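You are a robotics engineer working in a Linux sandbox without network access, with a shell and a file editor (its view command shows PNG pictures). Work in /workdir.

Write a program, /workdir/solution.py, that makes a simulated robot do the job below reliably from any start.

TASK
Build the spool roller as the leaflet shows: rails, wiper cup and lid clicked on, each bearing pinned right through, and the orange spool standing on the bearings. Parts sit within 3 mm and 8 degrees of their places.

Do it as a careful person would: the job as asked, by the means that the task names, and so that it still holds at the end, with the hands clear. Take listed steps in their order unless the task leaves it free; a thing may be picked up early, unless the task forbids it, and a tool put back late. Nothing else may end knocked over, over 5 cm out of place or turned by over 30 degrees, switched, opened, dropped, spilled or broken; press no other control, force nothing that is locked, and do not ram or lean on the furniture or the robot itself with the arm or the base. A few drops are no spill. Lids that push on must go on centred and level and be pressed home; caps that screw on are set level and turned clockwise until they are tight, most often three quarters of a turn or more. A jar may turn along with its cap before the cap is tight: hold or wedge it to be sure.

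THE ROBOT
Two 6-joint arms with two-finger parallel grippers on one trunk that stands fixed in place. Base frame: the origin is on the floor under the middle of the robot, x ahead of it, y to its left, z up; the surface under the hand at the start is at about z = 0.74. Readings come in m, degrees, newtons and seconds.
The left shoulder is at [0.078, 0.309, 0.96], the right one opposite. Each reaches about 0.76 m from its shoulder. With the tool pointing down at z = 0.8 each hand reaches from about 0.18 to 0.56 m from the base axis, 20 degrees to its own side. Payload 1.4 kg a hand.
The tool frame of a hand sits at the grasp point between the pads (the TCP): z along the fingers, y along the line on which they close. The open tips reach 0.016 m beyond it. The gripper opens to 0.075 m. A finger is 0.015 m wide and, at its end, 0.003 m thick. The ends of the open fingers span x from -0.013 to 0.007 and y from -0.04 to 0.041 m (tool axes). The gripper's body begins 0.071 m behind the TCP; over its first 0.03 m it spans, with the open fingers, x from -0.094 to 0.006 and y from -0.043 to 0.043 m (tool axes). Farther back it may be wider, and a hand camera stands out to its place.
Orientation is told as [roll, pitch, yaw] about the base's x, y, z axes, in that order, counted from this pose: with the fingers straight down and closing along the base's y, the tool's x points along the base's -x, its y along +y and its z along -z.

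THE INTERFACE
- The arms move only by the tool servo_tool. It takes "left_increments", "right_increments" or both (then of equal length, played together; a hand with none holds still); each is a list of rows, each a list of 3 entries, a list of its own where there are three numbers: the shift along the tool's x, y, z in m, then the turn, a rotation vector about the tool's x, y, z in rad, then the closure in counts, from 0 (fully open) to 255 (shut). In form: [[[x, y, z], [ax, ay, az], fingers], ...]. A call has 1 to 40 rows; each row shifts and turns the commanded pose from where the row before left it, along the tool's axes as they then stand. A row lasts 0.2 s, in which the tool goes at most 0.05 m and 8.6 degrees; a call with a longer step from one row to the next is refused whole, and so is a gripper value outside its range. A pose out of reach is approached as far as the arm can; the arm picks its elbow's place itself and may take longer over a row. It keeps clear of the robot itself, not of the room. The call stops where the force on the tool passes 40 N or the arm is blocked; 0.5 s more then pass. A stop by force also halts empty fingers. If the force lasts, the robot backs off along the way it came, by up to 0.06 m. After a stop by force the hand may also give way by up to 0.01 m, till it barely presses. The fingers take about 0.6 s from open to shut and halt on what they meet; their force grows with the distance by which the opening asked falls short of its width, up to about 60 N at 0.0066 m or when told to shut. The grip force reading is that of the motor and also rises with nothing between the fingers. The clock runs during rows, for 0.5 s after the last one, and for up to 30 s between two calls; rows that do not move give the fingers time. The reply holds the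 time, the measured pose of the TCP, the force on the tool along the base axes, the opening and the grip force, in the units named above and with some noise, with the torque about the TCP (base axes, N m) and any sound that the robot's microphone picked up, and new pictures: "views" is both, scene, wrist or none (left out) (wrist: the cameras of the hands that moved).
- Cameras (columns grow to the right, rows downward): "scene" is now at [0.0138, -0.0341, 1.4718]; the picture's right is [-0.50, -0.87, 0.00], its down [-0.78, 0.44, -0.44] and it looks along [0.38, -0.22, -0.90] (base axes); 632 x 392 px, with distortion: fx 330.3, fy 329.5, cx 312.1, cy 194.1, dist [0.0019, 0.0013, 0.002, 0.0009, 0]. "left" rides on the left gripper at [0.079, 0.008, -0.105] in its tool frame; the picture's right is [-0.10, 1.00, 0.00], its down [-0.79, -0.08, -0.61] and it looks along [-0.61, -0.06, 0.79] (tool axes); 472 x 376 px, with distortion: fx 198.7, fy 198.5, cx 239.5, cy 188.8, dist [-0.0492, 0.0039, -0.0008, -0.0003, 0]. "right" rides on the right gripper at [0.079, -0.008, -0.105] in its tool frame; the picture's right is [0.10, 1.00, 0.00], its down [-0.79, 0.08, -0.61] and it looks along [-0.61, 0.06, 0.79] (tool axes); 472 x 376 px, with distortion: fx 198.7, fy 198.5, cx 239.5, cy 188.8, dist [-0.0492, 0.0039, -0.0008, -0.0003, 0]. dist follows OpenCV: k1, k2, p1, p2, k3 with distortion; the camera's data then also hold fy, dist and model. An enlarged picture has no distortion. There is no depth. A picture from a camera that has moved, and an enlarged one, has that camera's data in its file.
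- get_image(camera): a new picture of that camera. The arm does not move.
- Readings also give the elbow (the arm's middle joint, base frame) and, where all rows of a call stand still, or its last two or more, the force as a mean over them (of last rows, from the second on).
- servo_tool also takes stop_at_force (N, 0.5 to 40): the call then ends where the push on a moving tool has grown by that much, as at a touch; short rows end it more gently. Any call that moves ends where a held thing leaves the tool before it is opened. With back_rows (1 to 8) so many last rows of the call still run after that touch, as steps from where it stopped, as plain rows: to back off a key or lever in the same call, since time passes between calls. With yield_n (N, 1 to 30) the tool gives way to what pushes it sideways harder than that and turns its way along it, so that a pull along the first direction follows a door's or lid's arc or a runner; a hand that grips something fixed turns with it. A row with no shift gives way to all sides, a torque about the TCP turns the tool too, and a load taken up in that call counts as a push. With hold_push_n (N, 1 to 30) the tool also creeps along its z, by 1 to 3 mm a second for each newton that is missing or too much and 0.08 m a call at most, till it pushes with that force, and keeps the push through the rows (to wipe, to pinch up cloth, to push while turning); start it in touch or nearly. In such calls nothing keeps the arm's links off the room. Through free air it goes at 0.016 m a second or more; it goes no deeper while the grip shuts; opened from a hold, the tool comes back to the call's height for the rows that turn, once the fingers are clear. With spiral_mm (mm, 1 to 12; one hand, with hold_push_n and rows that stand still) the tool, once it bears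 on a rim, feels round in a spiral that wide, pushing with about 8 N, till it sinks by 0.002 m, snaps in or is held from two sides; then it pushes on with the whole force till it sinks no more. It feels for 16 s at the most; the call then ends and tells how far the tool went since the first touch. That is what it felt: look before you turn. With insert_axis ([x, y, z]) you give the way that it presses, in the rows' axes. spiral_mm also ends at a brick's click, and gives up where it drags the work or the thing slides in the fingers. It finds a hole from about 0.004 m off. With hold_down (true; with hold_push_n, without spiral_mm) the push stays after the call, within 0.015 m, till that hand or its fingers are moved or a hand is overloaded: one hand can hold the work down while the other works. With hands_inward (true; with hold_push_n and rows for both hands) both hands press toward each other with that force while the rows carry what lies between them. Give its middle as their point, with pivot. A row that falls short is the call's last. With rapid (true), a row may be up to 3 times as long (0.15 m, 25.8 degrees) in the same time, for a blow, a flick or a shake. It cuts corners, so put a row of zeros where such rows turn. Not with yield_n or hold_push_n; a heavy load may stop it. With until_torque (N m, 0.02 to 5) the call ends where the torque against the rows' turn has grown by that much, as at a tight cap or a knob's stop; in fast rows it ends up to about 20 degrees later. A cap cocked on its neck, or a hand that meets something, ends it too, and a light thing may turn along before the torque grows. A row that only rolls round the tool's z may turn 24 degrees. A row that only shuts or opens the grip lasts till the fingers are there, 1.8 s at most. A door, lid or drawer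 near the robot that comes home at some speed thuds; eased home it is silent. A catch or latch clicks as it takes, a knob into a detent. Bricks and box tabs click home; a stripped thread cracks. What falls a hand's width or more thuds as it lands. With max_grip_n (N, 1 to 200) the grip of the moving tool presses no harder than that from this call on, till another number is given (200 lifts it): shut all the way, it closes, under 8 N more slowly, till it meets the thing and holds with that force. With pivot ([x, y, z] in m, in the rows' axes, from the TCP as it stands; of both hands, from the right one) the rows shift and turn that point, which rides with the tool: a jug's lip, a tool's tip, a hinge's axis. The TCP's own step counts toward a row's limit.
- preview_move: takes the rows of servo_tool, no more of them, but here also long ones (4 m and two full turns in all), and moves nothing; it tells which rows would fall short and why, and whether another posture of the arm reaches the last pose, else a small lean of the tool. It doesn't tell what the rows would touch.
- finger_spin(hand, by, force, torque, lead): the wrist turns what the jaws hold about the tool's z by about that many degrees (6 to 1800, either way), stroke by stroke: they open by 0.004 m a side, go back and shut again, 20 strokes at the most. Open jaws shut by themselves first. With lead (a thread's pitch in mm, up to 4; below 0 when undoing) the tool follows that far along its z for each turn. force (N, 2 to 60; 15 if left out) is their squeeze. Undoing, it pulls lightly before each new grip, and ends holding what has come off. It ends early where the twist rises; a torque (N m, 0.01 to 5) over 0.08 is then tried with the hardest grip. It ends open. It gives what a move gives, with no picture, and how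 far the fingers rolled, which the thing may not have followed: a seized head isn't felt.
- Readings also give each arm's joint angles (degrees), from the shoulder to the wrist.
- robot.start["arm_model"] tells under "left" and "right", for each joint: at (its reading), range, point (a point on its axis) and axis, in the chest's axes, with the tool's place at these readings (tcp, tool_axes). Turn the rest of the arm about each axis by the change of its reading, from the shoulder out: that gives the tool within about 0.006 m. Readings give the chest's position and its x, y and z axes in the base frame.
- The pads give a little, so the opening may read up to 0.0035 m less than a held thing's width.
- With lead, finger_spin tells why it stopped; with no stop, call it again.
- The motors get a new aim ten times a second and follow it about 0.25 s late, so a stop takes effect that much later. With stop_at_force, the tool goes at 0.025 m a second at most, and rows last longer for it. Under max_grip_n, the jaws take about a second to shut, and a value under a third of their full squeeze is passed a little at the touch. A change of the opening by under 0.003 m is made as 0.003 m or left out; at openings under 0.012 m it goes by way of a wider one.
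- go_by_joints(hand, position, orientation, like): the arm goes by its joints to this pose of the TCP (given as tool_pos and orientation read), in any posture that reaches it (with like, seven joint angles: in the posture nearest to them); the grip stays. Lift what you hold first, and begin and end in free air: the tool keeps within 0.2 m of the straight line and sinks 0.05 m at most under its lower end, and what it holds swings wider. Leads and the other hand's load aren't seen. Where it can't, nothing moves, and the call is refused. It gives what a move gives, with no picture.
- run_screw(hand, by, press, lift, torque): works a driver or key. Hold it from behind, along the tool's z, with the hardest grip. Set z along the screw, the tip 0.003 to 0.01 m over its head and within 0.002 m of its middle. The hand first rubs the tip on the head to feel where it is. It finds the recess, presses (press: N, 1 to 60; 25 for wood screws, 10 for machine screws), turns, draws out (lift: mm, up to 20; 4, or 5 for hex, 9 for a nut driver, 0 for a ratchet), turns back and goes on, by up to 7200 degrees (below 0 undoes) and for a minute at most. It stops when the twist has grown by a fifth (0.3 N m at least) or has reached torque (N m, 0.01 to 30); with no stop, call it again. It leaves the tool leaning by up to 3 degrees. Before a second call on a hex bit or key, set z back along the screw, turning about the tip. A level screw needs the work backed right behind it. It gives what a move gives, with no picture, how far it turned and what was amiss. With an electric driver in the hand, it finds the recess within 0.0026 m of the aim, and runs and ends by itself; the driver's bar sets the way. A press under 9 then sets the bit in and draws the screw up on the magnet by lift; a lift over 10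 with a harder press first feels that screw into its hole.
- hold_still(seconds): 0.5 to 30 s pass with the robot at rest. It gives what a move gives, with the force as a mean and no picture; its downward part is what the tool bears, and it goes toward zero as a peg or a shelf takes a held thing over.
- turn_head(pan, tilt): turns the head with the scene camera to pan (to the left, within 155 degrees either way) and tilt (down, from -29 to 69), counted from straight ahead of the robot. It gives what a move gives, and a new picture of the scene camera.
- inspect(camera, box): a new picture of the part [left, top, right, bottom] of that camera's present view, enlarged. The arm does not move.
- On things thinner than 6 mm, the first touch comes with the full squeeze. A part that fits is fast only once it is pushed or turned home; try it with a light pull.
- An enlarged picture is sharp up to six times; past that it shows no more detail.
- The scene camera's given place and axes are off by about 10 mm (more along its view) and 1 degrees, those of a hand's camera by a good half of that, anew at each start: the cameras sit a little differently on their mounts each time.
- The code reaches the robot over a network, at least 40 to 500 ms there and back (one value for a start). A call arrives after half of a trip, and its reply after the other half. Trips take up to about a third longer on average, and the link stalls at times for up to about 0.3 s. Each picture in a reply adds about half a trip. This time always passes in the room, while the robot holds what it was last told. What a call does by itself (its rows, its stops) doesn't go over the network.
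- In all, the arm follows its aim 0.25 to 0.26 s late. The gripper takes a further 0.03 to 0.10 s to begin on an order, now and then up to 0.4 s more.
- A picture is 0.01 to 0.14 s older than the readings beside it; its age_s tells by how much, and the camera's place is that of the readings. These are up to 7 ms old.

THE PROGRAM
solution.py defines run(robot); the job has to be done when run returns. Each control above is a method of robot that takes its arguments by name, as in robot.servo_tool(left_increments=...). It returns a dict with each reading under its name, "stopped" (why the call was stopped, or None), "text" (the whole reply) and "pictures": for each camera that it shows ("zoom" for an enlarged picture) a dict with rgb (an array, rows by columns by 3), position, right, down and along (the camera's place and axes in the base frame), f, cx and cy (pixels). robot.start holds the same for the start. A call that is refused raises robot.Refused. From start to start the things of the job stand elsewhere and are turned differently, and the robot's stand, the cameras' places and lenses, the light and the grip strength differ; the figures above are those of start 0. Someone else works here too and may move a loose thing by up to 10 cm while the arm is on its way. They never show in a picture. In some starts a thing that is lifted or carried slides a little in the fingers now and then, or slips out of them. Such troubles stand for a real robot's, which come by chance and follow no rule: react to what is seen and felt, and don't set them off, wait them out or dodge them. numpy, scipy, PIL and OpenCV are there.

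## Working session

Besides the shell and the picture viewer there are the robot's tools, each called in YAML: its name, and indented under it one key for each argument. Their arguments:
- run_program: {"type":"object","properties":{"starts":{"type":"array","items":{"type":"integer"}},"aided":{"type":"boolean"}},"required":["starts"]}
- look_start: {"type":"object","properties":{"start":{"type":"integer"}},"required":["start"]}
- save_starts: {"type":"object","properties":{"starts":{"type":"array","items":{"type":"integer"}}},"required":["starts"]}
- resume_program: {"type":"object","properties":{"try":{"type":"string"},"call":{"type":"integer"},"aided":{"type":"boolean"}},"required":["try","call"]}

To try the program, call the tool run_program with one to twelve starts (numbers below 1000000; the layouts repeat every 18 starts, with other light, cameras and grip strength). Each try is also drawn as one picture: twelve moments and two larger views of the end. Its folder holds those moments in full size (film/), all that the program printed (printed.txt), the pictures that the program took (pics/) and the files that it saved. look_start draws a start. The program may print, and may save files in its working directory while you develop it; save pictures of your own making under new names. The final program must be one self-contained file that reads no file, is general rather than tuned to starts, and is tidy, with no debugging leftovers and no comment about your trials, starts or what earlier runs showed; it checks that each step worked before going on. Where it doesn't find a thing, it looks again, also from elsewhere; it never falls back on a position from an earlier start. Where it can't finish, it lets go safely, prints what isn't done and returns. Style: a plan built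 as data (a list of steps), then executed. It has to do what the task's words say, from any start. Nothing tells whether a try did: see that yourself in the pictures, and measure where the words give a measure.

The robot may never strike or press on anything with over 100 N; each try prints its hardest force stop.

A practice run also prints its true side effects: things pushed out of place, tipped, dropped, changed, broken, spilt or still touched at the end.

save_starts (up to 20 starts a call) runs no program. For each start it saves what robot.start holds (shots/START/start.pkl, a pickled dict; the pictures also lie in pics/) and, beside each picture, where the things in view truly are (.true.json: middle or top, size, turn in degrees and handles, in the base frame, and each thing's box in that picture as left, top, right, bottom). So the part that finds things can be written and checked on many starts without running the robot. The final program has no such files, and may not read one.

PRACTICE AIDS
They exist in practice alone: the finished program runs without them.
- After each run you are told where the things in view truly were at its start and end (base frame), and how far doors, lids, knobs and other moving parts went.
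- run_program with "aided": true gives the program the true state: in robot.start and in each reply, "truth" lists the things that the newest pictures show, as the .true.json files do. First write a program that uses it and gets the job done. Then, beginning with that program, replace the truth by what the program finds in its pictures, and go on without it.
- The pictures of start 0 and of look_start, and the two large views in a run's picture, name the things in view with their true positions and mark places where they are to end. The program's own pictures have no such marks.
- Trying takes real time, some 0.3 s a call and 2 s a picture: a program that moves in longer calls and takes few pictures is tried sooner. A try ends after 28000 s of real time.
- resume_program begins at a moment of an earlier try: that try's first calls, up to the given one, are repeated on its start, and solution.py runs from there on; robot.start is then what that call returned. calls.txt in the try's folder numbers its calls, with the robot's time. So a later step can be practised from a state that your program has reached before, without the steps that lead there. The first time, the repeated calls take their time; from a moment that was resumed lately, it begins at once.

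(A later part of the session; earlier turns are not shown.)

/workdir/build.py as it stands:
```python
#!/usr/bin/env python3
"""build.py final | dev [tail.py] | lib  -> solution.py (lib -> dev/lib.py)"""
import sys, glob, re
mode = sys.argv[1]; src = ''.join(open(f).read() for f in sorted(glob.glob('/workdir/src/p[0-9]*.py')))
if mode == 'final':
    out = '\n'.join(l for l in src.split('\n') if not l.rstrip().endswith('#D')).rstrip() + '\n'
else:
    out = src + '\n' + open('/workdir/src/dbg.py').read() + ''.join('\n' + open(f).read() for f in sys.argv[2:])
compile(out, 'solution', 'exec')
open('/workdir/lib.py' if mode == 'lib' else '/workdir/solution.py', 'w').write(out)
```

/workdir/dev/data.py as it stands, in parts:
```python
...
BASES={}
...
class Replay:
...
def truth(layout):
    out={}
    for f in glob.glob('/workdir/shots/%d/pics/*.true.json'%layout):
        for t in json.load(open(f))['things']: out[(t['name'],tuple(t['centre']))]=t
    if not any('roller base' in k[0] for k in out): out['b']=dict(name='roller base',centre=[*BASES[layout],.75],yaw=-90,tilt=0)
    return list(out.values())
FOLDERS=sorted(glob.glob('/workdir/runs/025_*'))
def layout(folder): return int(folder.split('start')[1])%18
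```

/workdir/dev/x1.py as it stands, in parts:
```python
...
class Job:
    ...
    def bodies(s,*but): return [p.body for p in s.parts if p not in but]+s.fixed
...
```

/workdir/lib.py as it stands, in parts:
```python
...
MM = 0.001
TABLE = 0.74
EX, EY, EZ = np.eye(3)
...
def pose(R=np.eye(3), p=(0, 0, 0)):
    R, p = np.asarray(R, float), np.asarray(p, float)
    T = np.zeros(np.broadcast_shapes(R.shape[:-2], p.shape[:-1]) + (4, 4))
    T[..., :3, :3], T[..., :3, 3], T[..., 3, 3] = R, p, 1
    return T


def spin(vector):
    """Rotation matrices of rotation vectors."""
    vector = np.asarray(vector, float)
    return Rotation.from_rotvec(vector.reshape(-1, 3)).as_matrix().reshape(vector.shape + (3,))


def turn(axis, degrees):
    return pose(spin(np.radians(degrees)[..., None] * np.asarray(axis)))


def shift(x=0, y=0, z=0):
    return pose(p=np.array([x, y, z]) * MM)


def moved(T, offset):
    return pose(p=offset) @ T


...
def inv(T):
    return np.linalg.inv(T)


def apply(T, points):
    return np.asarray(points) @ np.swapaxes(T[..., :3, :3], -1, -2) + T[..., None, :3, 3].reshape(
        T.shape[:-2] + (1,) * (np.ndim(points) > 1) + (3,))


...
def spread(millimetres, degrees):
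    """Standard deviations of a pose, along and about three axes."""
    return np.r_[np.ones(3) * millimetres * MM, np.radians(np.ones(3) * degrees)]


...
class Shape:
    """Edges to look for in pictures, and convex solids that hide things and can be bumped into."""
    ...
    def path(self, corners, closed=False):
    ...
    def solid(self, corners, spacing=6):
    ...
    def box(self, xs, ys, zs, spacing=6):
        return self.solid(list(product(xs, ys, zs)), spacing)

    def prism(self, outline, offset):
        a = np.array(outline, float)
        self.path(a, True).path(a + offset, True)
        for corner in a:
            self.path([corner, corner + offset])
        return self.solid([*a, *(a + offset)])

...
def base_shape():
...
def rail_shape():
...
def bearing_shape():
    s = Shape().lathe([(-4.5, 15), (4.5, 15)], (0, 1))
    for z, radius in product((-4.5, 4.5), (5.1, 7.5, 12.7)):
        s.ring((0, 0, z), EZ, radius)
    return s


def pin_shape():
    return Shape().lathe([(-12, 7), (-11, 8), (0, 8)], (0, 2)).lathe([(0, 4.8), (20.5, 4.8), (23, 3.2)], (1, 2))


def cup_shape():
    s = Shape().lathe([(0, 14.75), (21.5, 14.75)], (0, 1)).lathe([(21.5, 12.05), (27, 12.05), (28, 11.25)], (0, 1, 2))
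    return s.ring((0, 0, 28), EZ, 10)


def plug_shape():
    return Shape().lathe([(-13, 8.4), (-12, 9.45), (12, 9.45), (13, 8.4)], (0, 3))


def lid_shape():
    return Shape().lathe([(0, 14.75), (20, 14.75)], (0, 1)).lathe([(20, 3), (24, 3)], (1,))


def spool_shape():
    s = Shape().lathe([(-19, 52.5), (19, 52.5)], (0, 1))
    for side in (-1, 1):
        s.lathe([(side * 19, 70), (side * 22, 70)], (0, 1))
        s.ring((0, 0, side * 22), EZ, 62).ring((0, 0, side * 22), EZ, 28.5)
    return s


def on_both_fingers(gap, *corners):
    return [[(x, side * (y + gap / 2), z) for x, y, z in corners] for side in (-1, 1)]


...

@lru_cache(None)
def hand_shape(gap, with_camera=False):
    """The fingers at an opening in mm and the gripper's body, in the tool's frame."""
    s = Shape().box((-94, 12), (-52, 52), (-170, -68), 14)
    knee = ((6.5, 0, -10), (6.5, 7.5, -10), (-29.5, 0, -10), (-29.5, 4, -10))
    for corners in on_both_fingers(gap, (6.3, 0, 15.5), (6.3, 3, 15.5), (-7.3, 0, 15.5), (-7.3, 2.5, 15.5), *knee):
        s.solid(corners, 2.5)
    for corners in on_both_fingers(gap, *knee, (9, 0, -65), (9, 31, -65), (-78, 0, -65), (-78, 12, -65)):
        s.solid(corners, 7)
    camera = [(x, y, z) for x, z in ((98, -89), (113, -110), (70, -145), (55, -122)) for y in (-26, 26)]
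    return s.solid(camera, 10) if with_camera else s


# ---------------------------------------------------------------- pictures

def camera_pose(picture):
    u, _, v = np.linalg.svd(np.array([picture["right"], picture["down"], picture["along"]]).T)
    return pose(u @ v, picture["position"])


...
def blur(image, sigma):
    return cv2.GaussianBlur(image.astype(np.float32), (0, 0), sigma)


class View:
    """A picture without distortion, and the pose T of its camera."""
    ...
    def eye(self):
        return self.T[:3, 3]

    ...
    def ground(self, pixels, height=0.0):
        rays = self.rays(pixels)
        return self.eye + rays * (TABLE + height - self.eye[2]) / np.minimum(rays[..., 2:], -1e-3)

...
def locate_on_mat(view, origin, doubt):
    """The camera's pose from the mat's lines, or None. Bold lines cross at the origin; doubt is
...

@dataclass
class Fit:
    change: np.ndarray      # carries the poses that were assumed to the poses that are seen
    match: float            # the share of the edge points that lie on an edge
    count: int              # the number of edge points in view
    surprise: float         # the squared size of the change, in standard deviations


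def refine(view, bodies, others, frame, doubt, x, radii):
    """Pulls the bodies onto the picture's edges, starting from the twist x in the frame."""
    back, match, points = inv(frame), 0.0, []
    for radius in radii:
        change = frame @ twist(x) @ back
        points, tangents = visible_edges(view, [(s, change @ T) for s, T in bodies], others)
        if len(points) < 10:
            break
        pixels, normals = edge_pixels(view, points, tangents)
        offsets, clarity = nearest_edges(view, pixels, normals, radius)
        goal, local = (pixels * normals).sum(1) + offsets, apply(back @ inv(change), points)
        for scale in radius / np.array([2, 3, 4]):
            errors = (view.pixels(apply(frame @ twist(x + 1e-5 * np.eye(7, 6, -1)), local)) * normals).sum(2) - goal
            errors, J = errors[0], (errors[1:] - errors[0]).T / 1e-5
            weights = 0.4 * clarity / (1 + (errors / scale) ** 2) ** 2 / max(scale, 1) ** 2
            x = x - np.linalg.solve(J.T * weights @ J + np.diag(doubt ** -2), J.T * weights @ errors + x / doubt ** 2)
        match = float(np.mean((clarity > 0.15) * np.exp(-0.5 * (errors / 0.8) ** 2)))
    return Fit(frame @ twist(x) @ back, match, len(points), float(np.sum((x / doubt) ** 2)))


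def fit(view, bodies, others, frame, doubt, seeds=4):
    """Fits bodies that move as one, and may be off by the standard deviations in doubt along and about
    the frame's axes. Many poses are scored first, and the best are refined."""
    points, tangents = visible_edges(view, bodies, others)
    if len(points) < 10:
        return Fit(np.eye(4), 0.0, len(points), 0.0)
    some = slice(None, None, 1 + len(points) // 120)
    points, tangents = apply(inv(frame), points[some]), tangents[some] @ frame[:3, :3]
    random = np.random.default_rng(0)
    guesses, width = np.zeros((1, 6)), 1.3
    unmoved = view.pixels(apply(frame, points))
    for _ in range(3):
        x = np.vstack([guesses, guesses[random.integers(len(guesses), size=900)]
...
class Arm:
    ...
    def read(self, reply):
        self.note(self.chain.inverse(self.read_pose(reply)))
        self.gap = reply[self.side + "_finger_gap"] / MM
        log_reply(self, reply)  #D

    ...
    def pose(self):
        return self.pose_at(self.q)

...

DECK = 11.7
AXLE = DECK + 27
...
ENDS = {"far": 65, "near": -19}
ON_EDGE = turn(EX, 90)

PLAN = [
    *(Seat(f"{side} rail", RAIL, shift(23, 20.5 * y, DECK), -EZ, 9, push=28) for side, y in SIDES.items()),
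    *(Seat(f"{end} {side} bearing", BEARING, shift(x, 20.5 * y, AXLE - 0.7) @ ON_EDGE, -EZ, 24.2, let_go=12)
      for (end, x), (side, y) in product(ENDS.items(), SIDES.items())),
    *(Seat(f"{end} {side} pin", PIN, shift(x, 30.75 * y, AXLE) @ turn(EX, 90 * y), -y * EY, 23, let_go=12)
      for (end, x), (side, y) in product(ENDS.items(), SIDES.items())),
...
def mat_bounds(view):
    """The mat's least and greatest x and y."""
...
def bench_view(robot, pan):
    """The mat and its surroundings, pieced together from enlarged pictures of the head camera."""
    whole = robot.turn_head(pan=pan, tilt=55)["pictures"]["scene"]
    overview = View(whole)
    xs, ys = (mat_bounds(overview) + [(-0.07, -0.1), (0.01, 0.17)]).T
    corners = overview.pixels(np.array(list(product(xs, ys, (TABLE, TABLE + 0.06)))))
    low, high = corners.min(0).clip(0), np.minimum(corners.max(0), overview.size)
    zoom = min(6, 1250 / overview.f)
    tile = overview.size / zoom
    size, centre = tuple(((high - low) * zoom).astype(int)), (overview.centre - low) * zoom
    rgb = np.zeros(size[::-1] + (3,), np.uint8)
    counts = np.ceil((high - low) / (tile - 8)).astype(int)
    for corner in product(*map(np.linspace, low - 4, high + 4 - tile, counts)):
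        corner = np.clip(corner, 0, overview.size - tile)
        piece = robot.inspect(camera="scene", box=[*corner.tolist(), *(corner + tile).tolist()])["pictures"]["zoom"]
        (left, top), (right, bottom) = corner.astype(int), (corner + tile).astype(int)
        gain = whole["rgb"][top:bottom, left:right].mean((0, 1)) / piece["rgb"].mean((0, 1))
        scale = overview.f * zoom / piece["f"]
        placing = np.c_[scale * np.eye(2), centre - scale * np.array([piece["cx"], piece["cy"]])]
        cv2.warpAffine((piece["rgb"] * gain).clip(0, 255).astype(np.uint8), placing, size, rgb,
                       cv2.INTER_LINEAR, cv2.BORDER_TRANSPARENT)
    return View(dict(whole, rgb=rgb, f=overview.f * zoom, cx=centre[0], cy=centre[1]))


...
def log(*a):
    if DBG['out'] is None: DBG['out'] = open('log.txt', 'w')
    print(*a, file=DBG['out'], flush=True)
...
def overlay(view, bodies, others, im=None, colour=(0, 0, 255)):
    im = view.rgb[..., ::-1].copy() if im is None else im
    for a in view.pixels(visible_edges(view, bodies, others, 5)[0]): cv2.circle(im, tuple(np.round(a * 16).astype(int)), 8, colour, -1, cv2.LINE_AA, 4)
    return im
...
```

View /tmp/m.png

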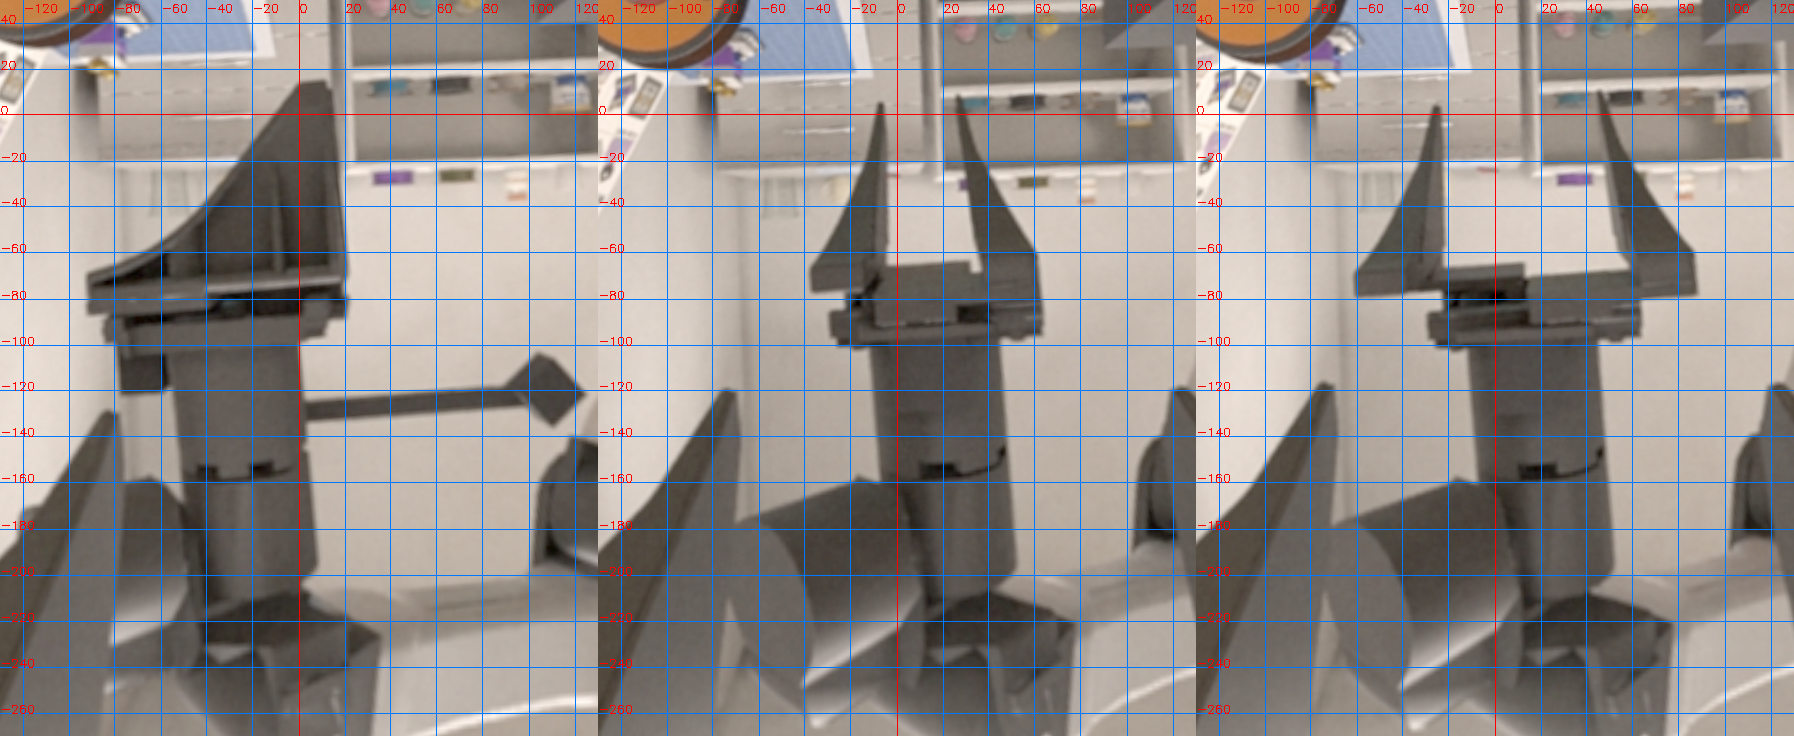

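```bash
cd /workdir && python3 - <<'E'
import re
s=open('src/p1_geom.py').read()
a=s.index('@lru_cache(None)\ndef hand_shape')
s=s[:a]+'''@lru_cache(None)
def hand_shape(gap, whole=False):
    """The fingers at an opening in mm and the gripper's plate, in the tool's frame; the whole hand
    has its motors and its camera too."""
    s = Shape().box((-94, 8), (-44, 44), (-100, -68), 14)
    knee = ((6.5, 0, -10), (6.5, 7.5, -10), (-29.5, 0, -10), (-29.5, 4, -10))
    for corners in on_both_fingers(gap, (6.3, 0, 15.5), (6.3, 3, 15.5), (-7.3, 0, 15.5), (-7.3, 2.5, 15.5), *knee):
        s.solid(corners, 2.5)
    for corners in on_both_fingers(gap, *knee, (9, 0, -65), (9, 30, -65), (-78, 0, -65), (-78, 12, -65)):
        s.solid(corners, 7)
    for corners in on_both_fingers(gap, *product((-94, 8), (0, 29), (-78, -65))):
        s.solid(corners, 12)
    if whole:
        s.box((-91, -10), (-30, 30), (-260, -100), 22).box((-140, -40), (-40, 40), (-240, -170), 30)
        s.box((-10, 80), (-14, 14), (-134, -120), 18).box((75, 110), (-22, 22), (-140, -103), 14)
    return s


'''
s=s.replace('''def on_both_fingers(gap''','''def leaflet_shape():
    return Shape().prism([(0, -210, 0), (0, 210, 0), (148.5, 210, 257), (148.5, -210, 257)], (3, 0, 0))


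def on_both_fingers(gap''')
open('src/p1_geom.py','w').write(s)

s=open('src/p4_parts.py').read()
a=s.index('@dataclass\nclass Grip'); b=s.index('DECK = 11.7')
s=s[:a]+'''@dataclass
class Grip:
    hold: np.ndarray        # the part's pose in the tool's frame
    width: float            # mm
    cost: float = 0.0
    for_fitting: bool = True


def grip(anchor, closing, approach, pad, width, **more):
    """The grip that puts a point of the part (mm) between the pads at pad (the tool's x and z, mm)."""
    R = np.c_[np.cross(closing, approach), closing, approach]
    return Grip(shift(pad[0], 0, pad[1]) @ inv(pose(R, np.array(anchor) * MM)), width, **more)


def from_above(lean):
    return spin(-np.radians(lean) * EY) @ -EZ


def all_round(anchor, closing, pad, width, step=15):
    """Grips from every side, for taking a part out of a tight spot or turning it over."""
    return [grip(anchor, closing, spin(np.radians(a) * closing) @ np.cross(closing, EX), pad, width,
                 cost=1.0, for_fitting=False) for a in range(0, 360, step)]


@dataclass
class Rest:
    """A way for a part to lie on the bench."""
    turned: np.ndarray
    yaws: range
    lift: float = 0         # mm that a holder keeps it off the table
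    holder: Shape = None
    steady: bool = True     # whether the part may be set down like this


@dataclass(eq=False)
class Kind:
    name: str
    colour: str
    shape: Shape
    symmetries: np.ndarray
    rests: list
    grips: list
    squeeze: float = 200

    @property
    def centre(self):
        return (self.shape.skin.min(0) + self.shape.skin.max(0)) / 2

    @property
    def size(self):
        return np.ptp(self.shape.skin, axis=0).max()

    def resting(self, rest):
        """The part's pose when it rests over the origin of the table's plane."""
        T = rest.turned @ pose(p=-self.centre)
        return moved(T, (rest.lift * MM - apply(T, self.shape.skin)[:, 2].min()) * EZ)


UPRIGHT, ON_EDGE, UPSIDE_DOWN = np.eye(4), turn(EX, 90), turn(EX, 180)
ANY_WAY, HALF_ROUND, ALL_ROUND = range(1), range(0, 180, 10), range(0, 360, 10)
ROUND = turn(EZ, np.arange(0, 360, 5))
ROUND_BOTH_WAYS = np.concatenate([ROUND, UPSIDE_DOWN @ ROUND])
LEANS = range(0, 50, 5)
CUP_RESTS = [Rest(UPRIGHT, ANY_WAY), Rest(ON_EDGE, ALL_ROUND), Rest(UPSIDE_DOWN, ANY_WAY, steady=False)]

BASE = Kind("base", "pale", base_shape(), UPRIGHT[None], [Rest(UPRIGHT, ALL_ROUND)], [])
RAIL = Kind(
    "rail", "blue", rail_shape(), turn(EZ, [0, 180]),
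    [Rest(UPRIGHT, HALF_ROUND), Rest(ON_EDGE, ALL_ROUND), Rest(turn(EY, 90), ALL_ROUND),
     Rest(UPSIDE_DOWN, HALF_ROUND, steady=False)],
    [*(grip((x, 0, 20), EY, from_above(a), (-2, 6), 20.5, cost=abs(x) / 20) for a in LEANS for x in (0, -12)),
     *(g for x in (-40, 0, 40) for g in all_round((x, 0, 18), EY, (-2, 7), 20.5)),
     *(grip((x, 0, 17.75), EZ, spin(np.radians(a) * EZ) @ EY, (-1, 10), 35.5, cost=1.0, for_fitting=False)
       for x in (-25, 25) for a in range(0, 360, 15))])
BEARING = Kind(
    "bearing", "pale", bearing_shape(), ROUND_BOTH_WAYS,
    [Rest(ON_EDGE, HALF_ROUND, 3, Shape().box((-32, 32), (-14, 14), (0, 12))), Rest(ON_EDGE, HALF_ROUND),
     Rest(UPRIGHT, ANY_WAY)],
    [grip((0, 0, 0), EZ, EX, (1.5, 14.5), 9),
     *(grip((0, 0, 0), EY, from_above(a), (x, 14), 30, cost=1.0, for_fitting=False)
       for a, x in ((45, 3.5), (55, 3.5), (35, 3.5), (-35, -4.5)))])
PIN = Kind(
    "pin", "pale", pin_shape(), ROUND,
    [Rest(ON_EDGE, ALL_ROUND, 11, Shape().box((-24, 24), (-20, 14), (0, 4)).box((-8, 8), (-15, -9), (0, 19))),
     Rest(turn(EX, 99), ALL_ROUND), Rest(UPRIGHT, ANY_WAY, steady=False)],
    [*(grip((0, 0, -6), EY, from_above(90 + a), (-0.5, 10.5), 16, cost=abs(a - 10) / 20) for a in (0, 5, 10)),
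     *all_round((0, 0, -5), EY, (0, 11.5), 16)])
CUP = Kind("cup", "green", cup_shape(), ROUND, CUP_RESTS,
           [*(grip((0, 0, 13), EY, from_above(a), (0, 8), 29.5) for a in LEANS),
            *all_round((0, 0, 13), EY, (0, 8), 29.5)])
PLUG = Kind("plug", "yellow", plug_shape(), ROUND_BOTH_WAYS, [Rest(UPRIGHT, ANY_WAY), Rest(ON_EDGE, HALF_ROUND)],
            [grip((0, 0, 7), EY, from_above(a), (1, 11), 18.9) for a in LEANS], squeeze=12)
LID = Kind("lid", "green", lid_shape(), ROUND, CUP_RESTS,
           [*(grip((0, 0, 12), EY, from_above(a), (0, 8), 29.5) for a in LEANS),
            *all_round((0, 0, 10), EY, (0, 10), 29.5)])
SPOOL = Kind(
    "spool", "orange", spool_shape(), ROUND_BOTH_WAYS,
    [Rest(ON_EDGE, HALF_ROUND, 6, Shape().box((-62, 62), (-32, 32), (0, 26))), Rest(ON_EDGE, HALF_ROUND, steady=False)],
    [grip((0, 0, 0), EZ, EX, (-3, 50), 44)])
KINDS = [BASE, RAIL, SPOOL, CUP, LID, PLUG, PIN, BEARING]


@dataclass(eq=False)
class Part:
    kind: Kind
    pose: np.ndarray

    @property
    def body(self):
        return self.kind.shape, self.pose

    @property
    def middle(self):
        return apply(self.pose, self.kind.centre)


@dataclass(eq=False)
class Seat:
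    """Where a part belongs, in the base plate's frame, and how it gets there."""
    name: str
    kind: Kind
    pose: np.ndarray
    way_in: np.ndarray
    travel: float           # mm from the first touch to the seat
    push: float = 0         # newtons that it takes to click home
    let_go: float = 0       # mm short of the seat from where it may fall in


'''+s[b:].replace("ON_EDGE = turn(EX, 90)\n","")
open('src/p4_parts.py','w').write(s)

s=open('src/p5_survey.py').read()
s=s.replace("    return View(dict(whole, rgb=rgb, f=overview.f * zoom, cx=centre[0], cy=centre[1]))\n","    return overview, View(dict(whole, rgb=rgb, f=overview.f * zoom, cx=centre[0], cy=centre[1]))\n")
s=s.replace('"""The mat and its surroundings, pieced together from enlarged pictures of the head camera."""','"""The head camera\'s whole picture, and a sharp one of the mat, pieced together from enlarged ones."""')
s+='''def find_leaflet(view, bounds):
    guess = pose(p=(bounds[1, 0], bounds[:, 1].mean(), TABLE))
    shape = leaflet_shape()
    fits = [fit(view, [(shape, T)], [], T, spread((20, 30, 0.1), (0.1, 0.1, 6)))
            for T in (guess @ shift(y=y) for y in (-120, -40, 40, 120))]
    best = int(np.argmax([f.match for f in fits]))
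    log("  leaflet", [round(f.match, 2) for f in fits])  #D
    return shape, fits[best].change @ guess @ shift(y=(-120, -40, 40, 120)[best])


TINTS = {"mat": (-0.29, -0.12), "grey": (0, -0.03), "wood": (0.26, -0.32), "yellow": (0.11, -0.68),
         "orange": (0.56, -0.66), "blue": (-0.6, 0.16), "green": (-0.28, -0.52)}


def colour_masks(view):
    """Sorts the pixels by the logarithms of red and blue over green."""
    logs = np.log(blur(view.rgb, 1) + 6)
    nearest = np.argmin([np.linalg.norm(logs[..., ::2] - logs[..., 1:2] - t, axis=2) for t in TINTS.values()], 0)
    masks = {name: nearest == k for k, name in enumerate(TINTS)}
    shade = logs[..., 1] - np.median(logs[..., 1][view.mat] if view.mat.any() else logs[..., 1])
    return dict(masks, pale=masks["grey"] & (shade > -0.05), dark=masks["grey"] & (shade < -0.25))


def silhouette(view, bodies, corner=(0, 0), size=None):
    """The pixels that the bodies cover, in the whole view or in a window of it."""
    mask = np.zeros(tuple(view.size if size is None else size)[::-1], np.uint8)
    for shape, T in bodies:
        for hull in shape.hulls:
            pixels = (view.pixels(apply(T, hull)) - corner).clip(-5000, 5000)
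            cv2.fillConvexPoly(mask, cv2.convexHull(np.round(4 * pixels).astype(np.int32)), 1, shift=2)
    return mask


def stamp(view, mask, kind, T):
    """How well a kind's silhouette fits the mask near a pose, and the pose where it fits best."""
    middle = apply(T, kind.centre)
    scale = view.f / np.linalg.norm(middle - view.eye)
    outline = view.pixels(apply(T, kind.shape.skin))
    corner = np.floor(outline.min(0) - 4 * MM * scale).astype(int)
    size = np.ceil(outline.max(0) + 4 * MM * scale).astype(int) - corner
    reach = int(0.4 * kind.size * scale)
    window = cv2.warpAffine(mask, np.c_[np.eye(2), reach - corner], tuple((size + 2 * reach).tolist()))
    scores = cv2.matchTemplate(window, silhouette(view, [(kind.shape, T)], corner, size), cv2.TM_CCOEFF_NORMED)
    _, score, _, where = cv2.minMaxLoc(scores)
    return score, moved(T, view.ground(view.pixels(middle) + where - reach, middle[2] - TABLE) - middle)


@dataclass
class Find:
    score: float
    part: Part
    holders: list


def examine(view, masks, kind, pixel, others):
    """The best reading of the patch around a pixel as a part of the given kind, or None."""
    finds = []
    for rest in kind.rests:
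        resting = kind.resting(rest)
        foot = view.ground(pixel, apply(resting, kind.centre)[2]) * (1, 1, 0) + TABLE * EZ
        score, T = max((stamp(view, masks[kind.colour], kind, moved(turn(EZ, yaw) @ resting, foot))
                        for yaw in rest.yaws), key=lambda found: found[0])
        holders = [(rest.holder, T @ inv(resting))] if rest.holder else []
        if holders:
            around = silhouette(view, holders) > silhouette(view, [(kind.shape, T)])
            score *= masks["dark"][around].sum() > 0.25 * around.sum()
        finds.append(Find(score + 0.1 * len(holders), Part(kind, T), holders))
    best = max(find.score for find in finds)
    finds = [find for find in finds if find.score > max(0.4, best - 0.15)]
    for find in finds:
        found = fit(view, [find.part.body], others + find.holders, pose(p=find.part.middle),
                    spread((2.5, 2.5, 0.2), (0.2, 0.2, 6)), seeds=2)
        log("    ", kind.name, find.part.middle / MM, "stamp %.2f match %.2f" % (find.score, found.match))  #D
        find.part.pose = found.change @ find.part.pose
        find.holders = [(shape, found.change @ T) for shape, T in find.holders]
        find.score = (find.score + 2 * found.match) / 3 * (found.count >= 20)
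    return max(finds, key=lambda find: find.score, default=None)


def find_parts(view, wanted, known, bounds):
    """Finds as many as it can of the wanted kinds, within the bounds and apart from the known bodies."""
    wanted, known, masks, finds = list(wanted), list(known), colour_masks(view), []
    scale = view.f / (view.eye[2] - TABLE) / 1.3
    brush = cv2.getStructuringElement(cv2.MORPH_ELLIPSE, (2 * round(1.3 * MM * scale) + 1,) * 2)
    for group in ([BASE], [RAIL], [SPOOL], [CUP, LID], [PLUG], [PIN, BEARING]):
        colour = group[0].colour
        while any(kind in wanted for kind in group):
            free = masks[colour] > cv2.dilate(silhouette(view, known), brush)
            masks[colour] = cv2.morphologyEx(free.astype(np.uint8), cv2.MORPH_OPEN, brush)
            _, _, sizes, pixels = cv2.connectedComponentsWithStats(masks[colour])
            candidates = []
            for kind, (area, pixel) in product(group, zip(sizes[1:, 4], pixels[1:])):
                point = view.ground(pixel, 10 * MM)
                share = area / (kind.size * view.f / np.linalg.norm(point - view.eye)) ** 2
                if kind in wanted and 0.04 < share < 2.5 and ((bounds[0] < point[:2]) & (point[:2] < bounds[1])).all():
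                    candidates.append(examine(view, masks, kind, pixel, known))
            before = len(finds)
            for find in sorted(filter(None, candidates), key=lambda find: -find.score):
                apart = all(np.linalg.norm(find.part.middle - other.part.middle) > 14 * MM for other in finds)
                if find.score > 0.55 and find.part.kind in wanted and apart:
                    wanted.remove(find.part.kind)
                    known.append(find.part.body)
                    finds.append(find)
            if len(finds) == before:
                break
    return finds


'''
open('src/p5_survey.py','w').write(s)
E
cat > dev/t_find.py <<'E'
import sys; sys.path.insert(0,'/workdir/dev')
from data import *
import lib
ALL=[BASE]+[s.kind for s in PLAN]
ims=[]
for f in (FOLDERS if len(sys.argv)<2 else [FOLDERS[int(k)] for k in sys.argv[1:]]):
    t=time.time(); o,v=bench_view(Replay(f),0); L=layout(f); log('#####',L)
    T=locate_on_mat(v,np.zeros(2),1.0); T[:2,3]=v.T[:2,3]; o.T=v.T=T; B=mat_bounds(v)
    leaf=find_leaflet(o,B); t1=time.time()
    finds=find_parts(v,ALL,[leaf],B+[(-.07,-.1),(.01,.15)])
    tr=truth(L); base=[x for x in finds if x.part.kind is BASE]
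    off=np.r_[base[0].part.pose[:2,3]-BASES[L],0] if base else np.zeros(3); out=[]
    for x in finds:
        c=[np.array(t_['centre']) for t_ in tr if x.part.kind.name in t_['name']]; e=min(c,key=lambda c:np.linalg.norm(c+off-x.part.middle))+off-x.part.middle
        out.append('%s %.2f %.0f%s'%(x.part.kind.name[:3],x.score,np.linalg.norm(e)/MM,'h' if x.holders else ''))
    print(L,len(finds),'%.0f+%.0fs'%(t1-t,time.time()-t1),'|'.join(out))
    im=overlay(v,[x.part.body for x in finds],[]); im=overlay(v,[leaf],[],im,(255,0,255))
    for x in finds:
        for s,T in x.holders:
            for h in s.hulls: cv2.polylines(im,[cv2.convexHull(v.pixels(apply(T,h)).astype(np.int32))],True,(0,255,255))
    ims.append(im)
cv2.imwrite('/tmp/m.png',ims[0])
E
python3 build.py lib && python3 dev/t_find.py; grep leaflet log.txt
```

```text
0 15 1+10s bas 0.79 0|rai 0.91 0|rai 0.84 0|spo 0.79 1h|lid 0.87 2|cup 0.86 3|plu 0.67 1|pin 0.85 0h|pin 0.82 0h|pin 0.82 0h|pin 0.78 0h|bea 0.65 11h|bea 0.63 8h|bea 0.61 7|bea 0.59 7h
1 13 1+11s bas 0.88 0|rai 0.90 0|rai 0.85 0|spo 0.80 1h|lid 0.86 2|cup 0.81 3|plu 0.73 1|pin 0.79 1h|pin 0.79 1h|pin 0.78 1h|pin 0.77 1h|bea 0.62 9h|bea 0.56 3
2 14 1+10s bas 0.87 0|rai 0.86 1|rai 0.83 1|spo 0.81 1h|cup 0.93 4|lid 0.87 2|plu 0.84 1|pin 0.80 0h|pin 0.76 0h|pin 0.75 0h|pin 0.75 0h|bea 0.63 1h|bea 0.57 3h|bea 0.56 4
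3 13 1+10s bas 0.87 0|rai 0.83 0|rai 0.76 1|spo 0.81 1h|lid 0.87 1|cup 0.83 3|plu 0.66 0|pin 0.81 0h|pin 0.80 1h|pin 0.76 0h|pin 0.76 0h|bea 0.59 12h|bea 0.57 1h
4 13 1+10s bas 0.88 0|rai 0.91 1|rai 0.89 0|spo 0.81 1h|cup 0.89 4|lid 0.89 3|plu 0.77 1|pin 0.80 0h|pin 0.80 0h|pin 0.80 0h|pin 0.72 0h|bea 0.57 4|bea 0.56 4
5 14 1+10s bas 0.90 0|rai 0.87 1|rai 0.82 0|spo 0.82 1h|lid 0.83 267|cup 0.67 268|plu 0.80 0|pin 0.83 0h|pin 0.82 0h|pin 0.82 0h|pin 0.81 0h|bea 0.59 3|bea 0.58 3|bea 0.56 3h
6 15 1+10s bas 0.82 0|rai 0.92 1|rai 0.85 0|spo 0.70 7|lid 0.89 2|cup 0.78 2|plu 0.81 0|pin 0.80 0h|pin 0.79 0h|pin 0.79 0h|pin 0.78 0h|bea 0.69 7h|bea 0.67 7|bea 0.58 7h|bea 0.57 10h
7 13 1+10s bas 0.87 0|rai 0.95 1|rai 0.85 0|spo 0.80 1h|cup 0.90 4|lid 0.90 3|plu 0.70 1|pin 0.83 0h|pin 0.82 0h|pin 0.76 0h|pin 0.75 0h|bea 0.65 2h|bea 0.58 4
8 13 1+11s bas 0.90 0|rai 0.91 1|rai 0.82 1|spo 0.82 1h|lid 0.89 2|cup 0.81 2|plu 0.77 0|pin 0.85 0h|pin 0.82 0h|pin 0.82 0h|pin 0.79 0h|bea 0.62 3|bea 0.59 3
9 13 1+11s bas 0.89 0|rai 0.89 0|rai 0.81 0|spo 0.79 1h|lid 0.88 2|cup 0.83 2|plu 0.74 0|pin 0.82 0h|pin 0.81 0h|pin 0.80 0h|pin 0.77 0h|bea 0.64 2h|bea 0.57 2h
10 13 1+10s bas 0.85 0|rai 0.94 1|rai 0.87 1|spo 0.82 1h|cup 0.91 4|lid 0.89 2|plu 0.81 0|pin 0.79 0h|pin 0.79 0h|pin 0.74 0h|pin 0.74 0h|bea 0.61 13h|bea 0.58 2h
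11 13 1+11s bas 0.87 0|rai 0.90 1|rai 0.89 0|spo 0.81 1h|lid 0.88 77|cup 0.65 80|plu 0.77 1|pin 0.81 0h|pin 0.81 0h|pin 0.81 0h|pin 0.78 0h|bea 0.63 1h|bea 0.59 2h
  leaflet [0.49, 0.61, 0.6, 0.54]
  leaflet [0.5, 0.48, 0.59, 0.59]
  leaflet [0.6, 0.6, 0.59, 0.61]
  leaflet [0.68, 0.66, 0.68, 0.47]
  leaflet [0.65, 0.65, 0.61, 0.48]
  leaflet [0.63, 0.62, 0.62, 0.48]
  leaflet [0.72, 0.72, 0.71, 0.45]
  leaflet [0.7, 0.71, 0.68, 0.73]
  leaflet [0.41, 0.42, 0.67, 0.67]
  leaflet [0.68, 0.68, 0.66, 0.4]
  leaflet [0.41, 0.47, 0.66, 0.65]
  leaflet [0.61, 0.61, 0.6, 0.44]
```

```bash
cd /workdir && cat > /tmp/a.py <<'E'
import sys; sys.path.insert(0,'/workdir/dev')
from data import *
rows=[]
for k in (0,3,4,7,10):
    f=FOLDERS[k]; o,v=bench_view(Replay(f),0); L=layout(f); T=locate_on_mat(v,np.zeros(2),1.0); T[:2,3]=v.T[:2,3]; v.T=T
    c=v.pixels(np.array([BASES[L][0],BASES[L][1]+.15,.758])).astype(int)
    logs=np.log(blur(v.rgb,1)+6); shade=logs[...,1]-np.median(logs[...,1][v.mat]); m=colour_masks(v)
    sl=np.s_[max(0,c[1]-140):max(0,c[1]-140)+320,c[0]-45:c[0]+45]
    sh=cv2.applyColorMap(((shade+1.5)*100).clip(0,255).astype(np.uint8),cv2.COLORMAP_JET)
    rows.append(cv2.resize(np.hstack([v.rgb[sl][...,::-1],sh[sl]]),None,fx=2,fy=2))
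cv2.imwrite('/tmp/m.png',np.hstack(rows))
E
python3 /tmp/a.py; python3 dev/t_find.py 5 4 >/dev/null; grep -E "cup|lid" log.txt
```

```text
     cup [233.71 196.05 754.  ] stamp 0.84 match 0.78
     cup [232.38 194.53 754.75] stamp 0.78 match 0.35
     cup [232.03 194.64 754.  ] stamp 0.82 match 0.82
     cup [196.45 -70.23 754.  ] stamp 0.77 match 0.39
     cup [196.28 -70.71 754.75] stamp 0.78 match 0.19
     cup [194.88 -69.57 754.  ] stamp 0.76 match 0.62
     lid [234.25 196.58 752.  ] stamp 0.84 match 0.72
     lid [234.07 196.51 754.75] stamp 0.73 match 0.52
     lid [233.13 195.26 752.  ] stamp 0.84 match 0.83
     lid [196.89 -70.42 752.  ] stamp 0.78 match 0.69
     lid [199.44 -71.47 754.75] stamp 0.81 match 0.34
     lid [195.84 -69.79 752.  ] stamp 0.77 match 0.65
     cup [393.75 247.44 754.  ] stamp 0.94 match 0.81
     cup [393.39 246.54 754.75] stamp 0.89 match 0.57
     cup [390.94 244.99 754.  ] stamp 0.94 match 0.87
     cup [384.98  -4.49 754.  ] stamp 0.89 match 0.48
     cup [384.62  -4.49 754.75] stamp 0.82 match 0.59
     cup [382.19  -4.5  754.  ] stamp 0.87 match 0.75
     lid [394.02 247.98 752.  ] stamp 0.95 match 0.76
     lid [394.09 247.32 754.75] stamp 0.89 match 0.62
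     lid [392.62 246.43 752.  ] stamp 0.95 match 0.86
     lid [385.23  -4.51 752.  ] stamp 0.91 match 0.87
     lid [384.62  -4.49 754.75] stamp 0.85 match 0.45
     lid [383.13  -4.51 752.  ] stamp 0.90 match 0.89
```

View /tmp/m.png

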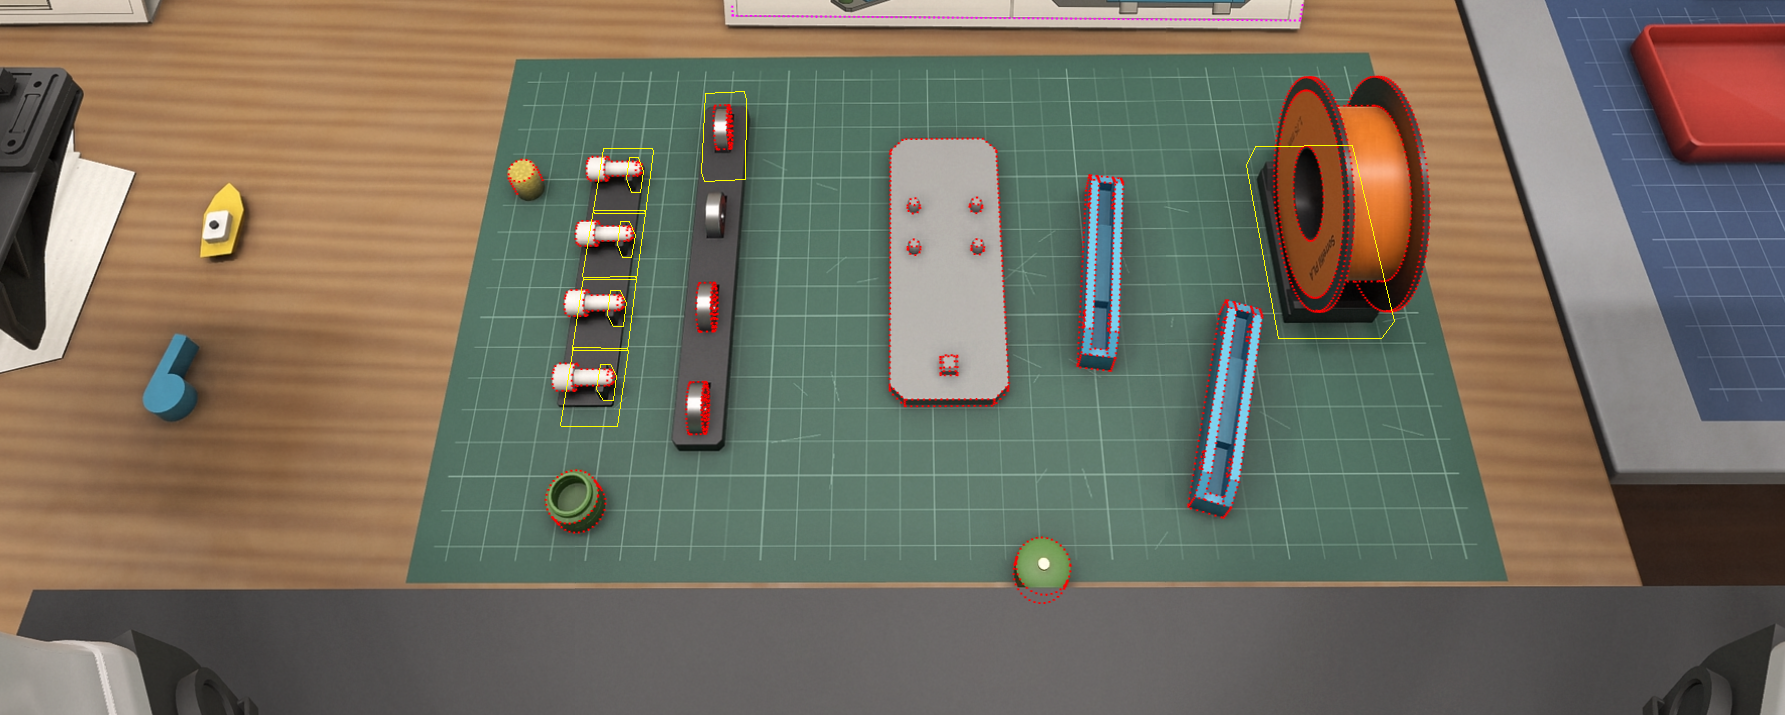

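```bash
cd /workdir && python3 /tmp/a.py && cp /tmp/m.png /tmp/m2.png
```

```text
(no output)
```

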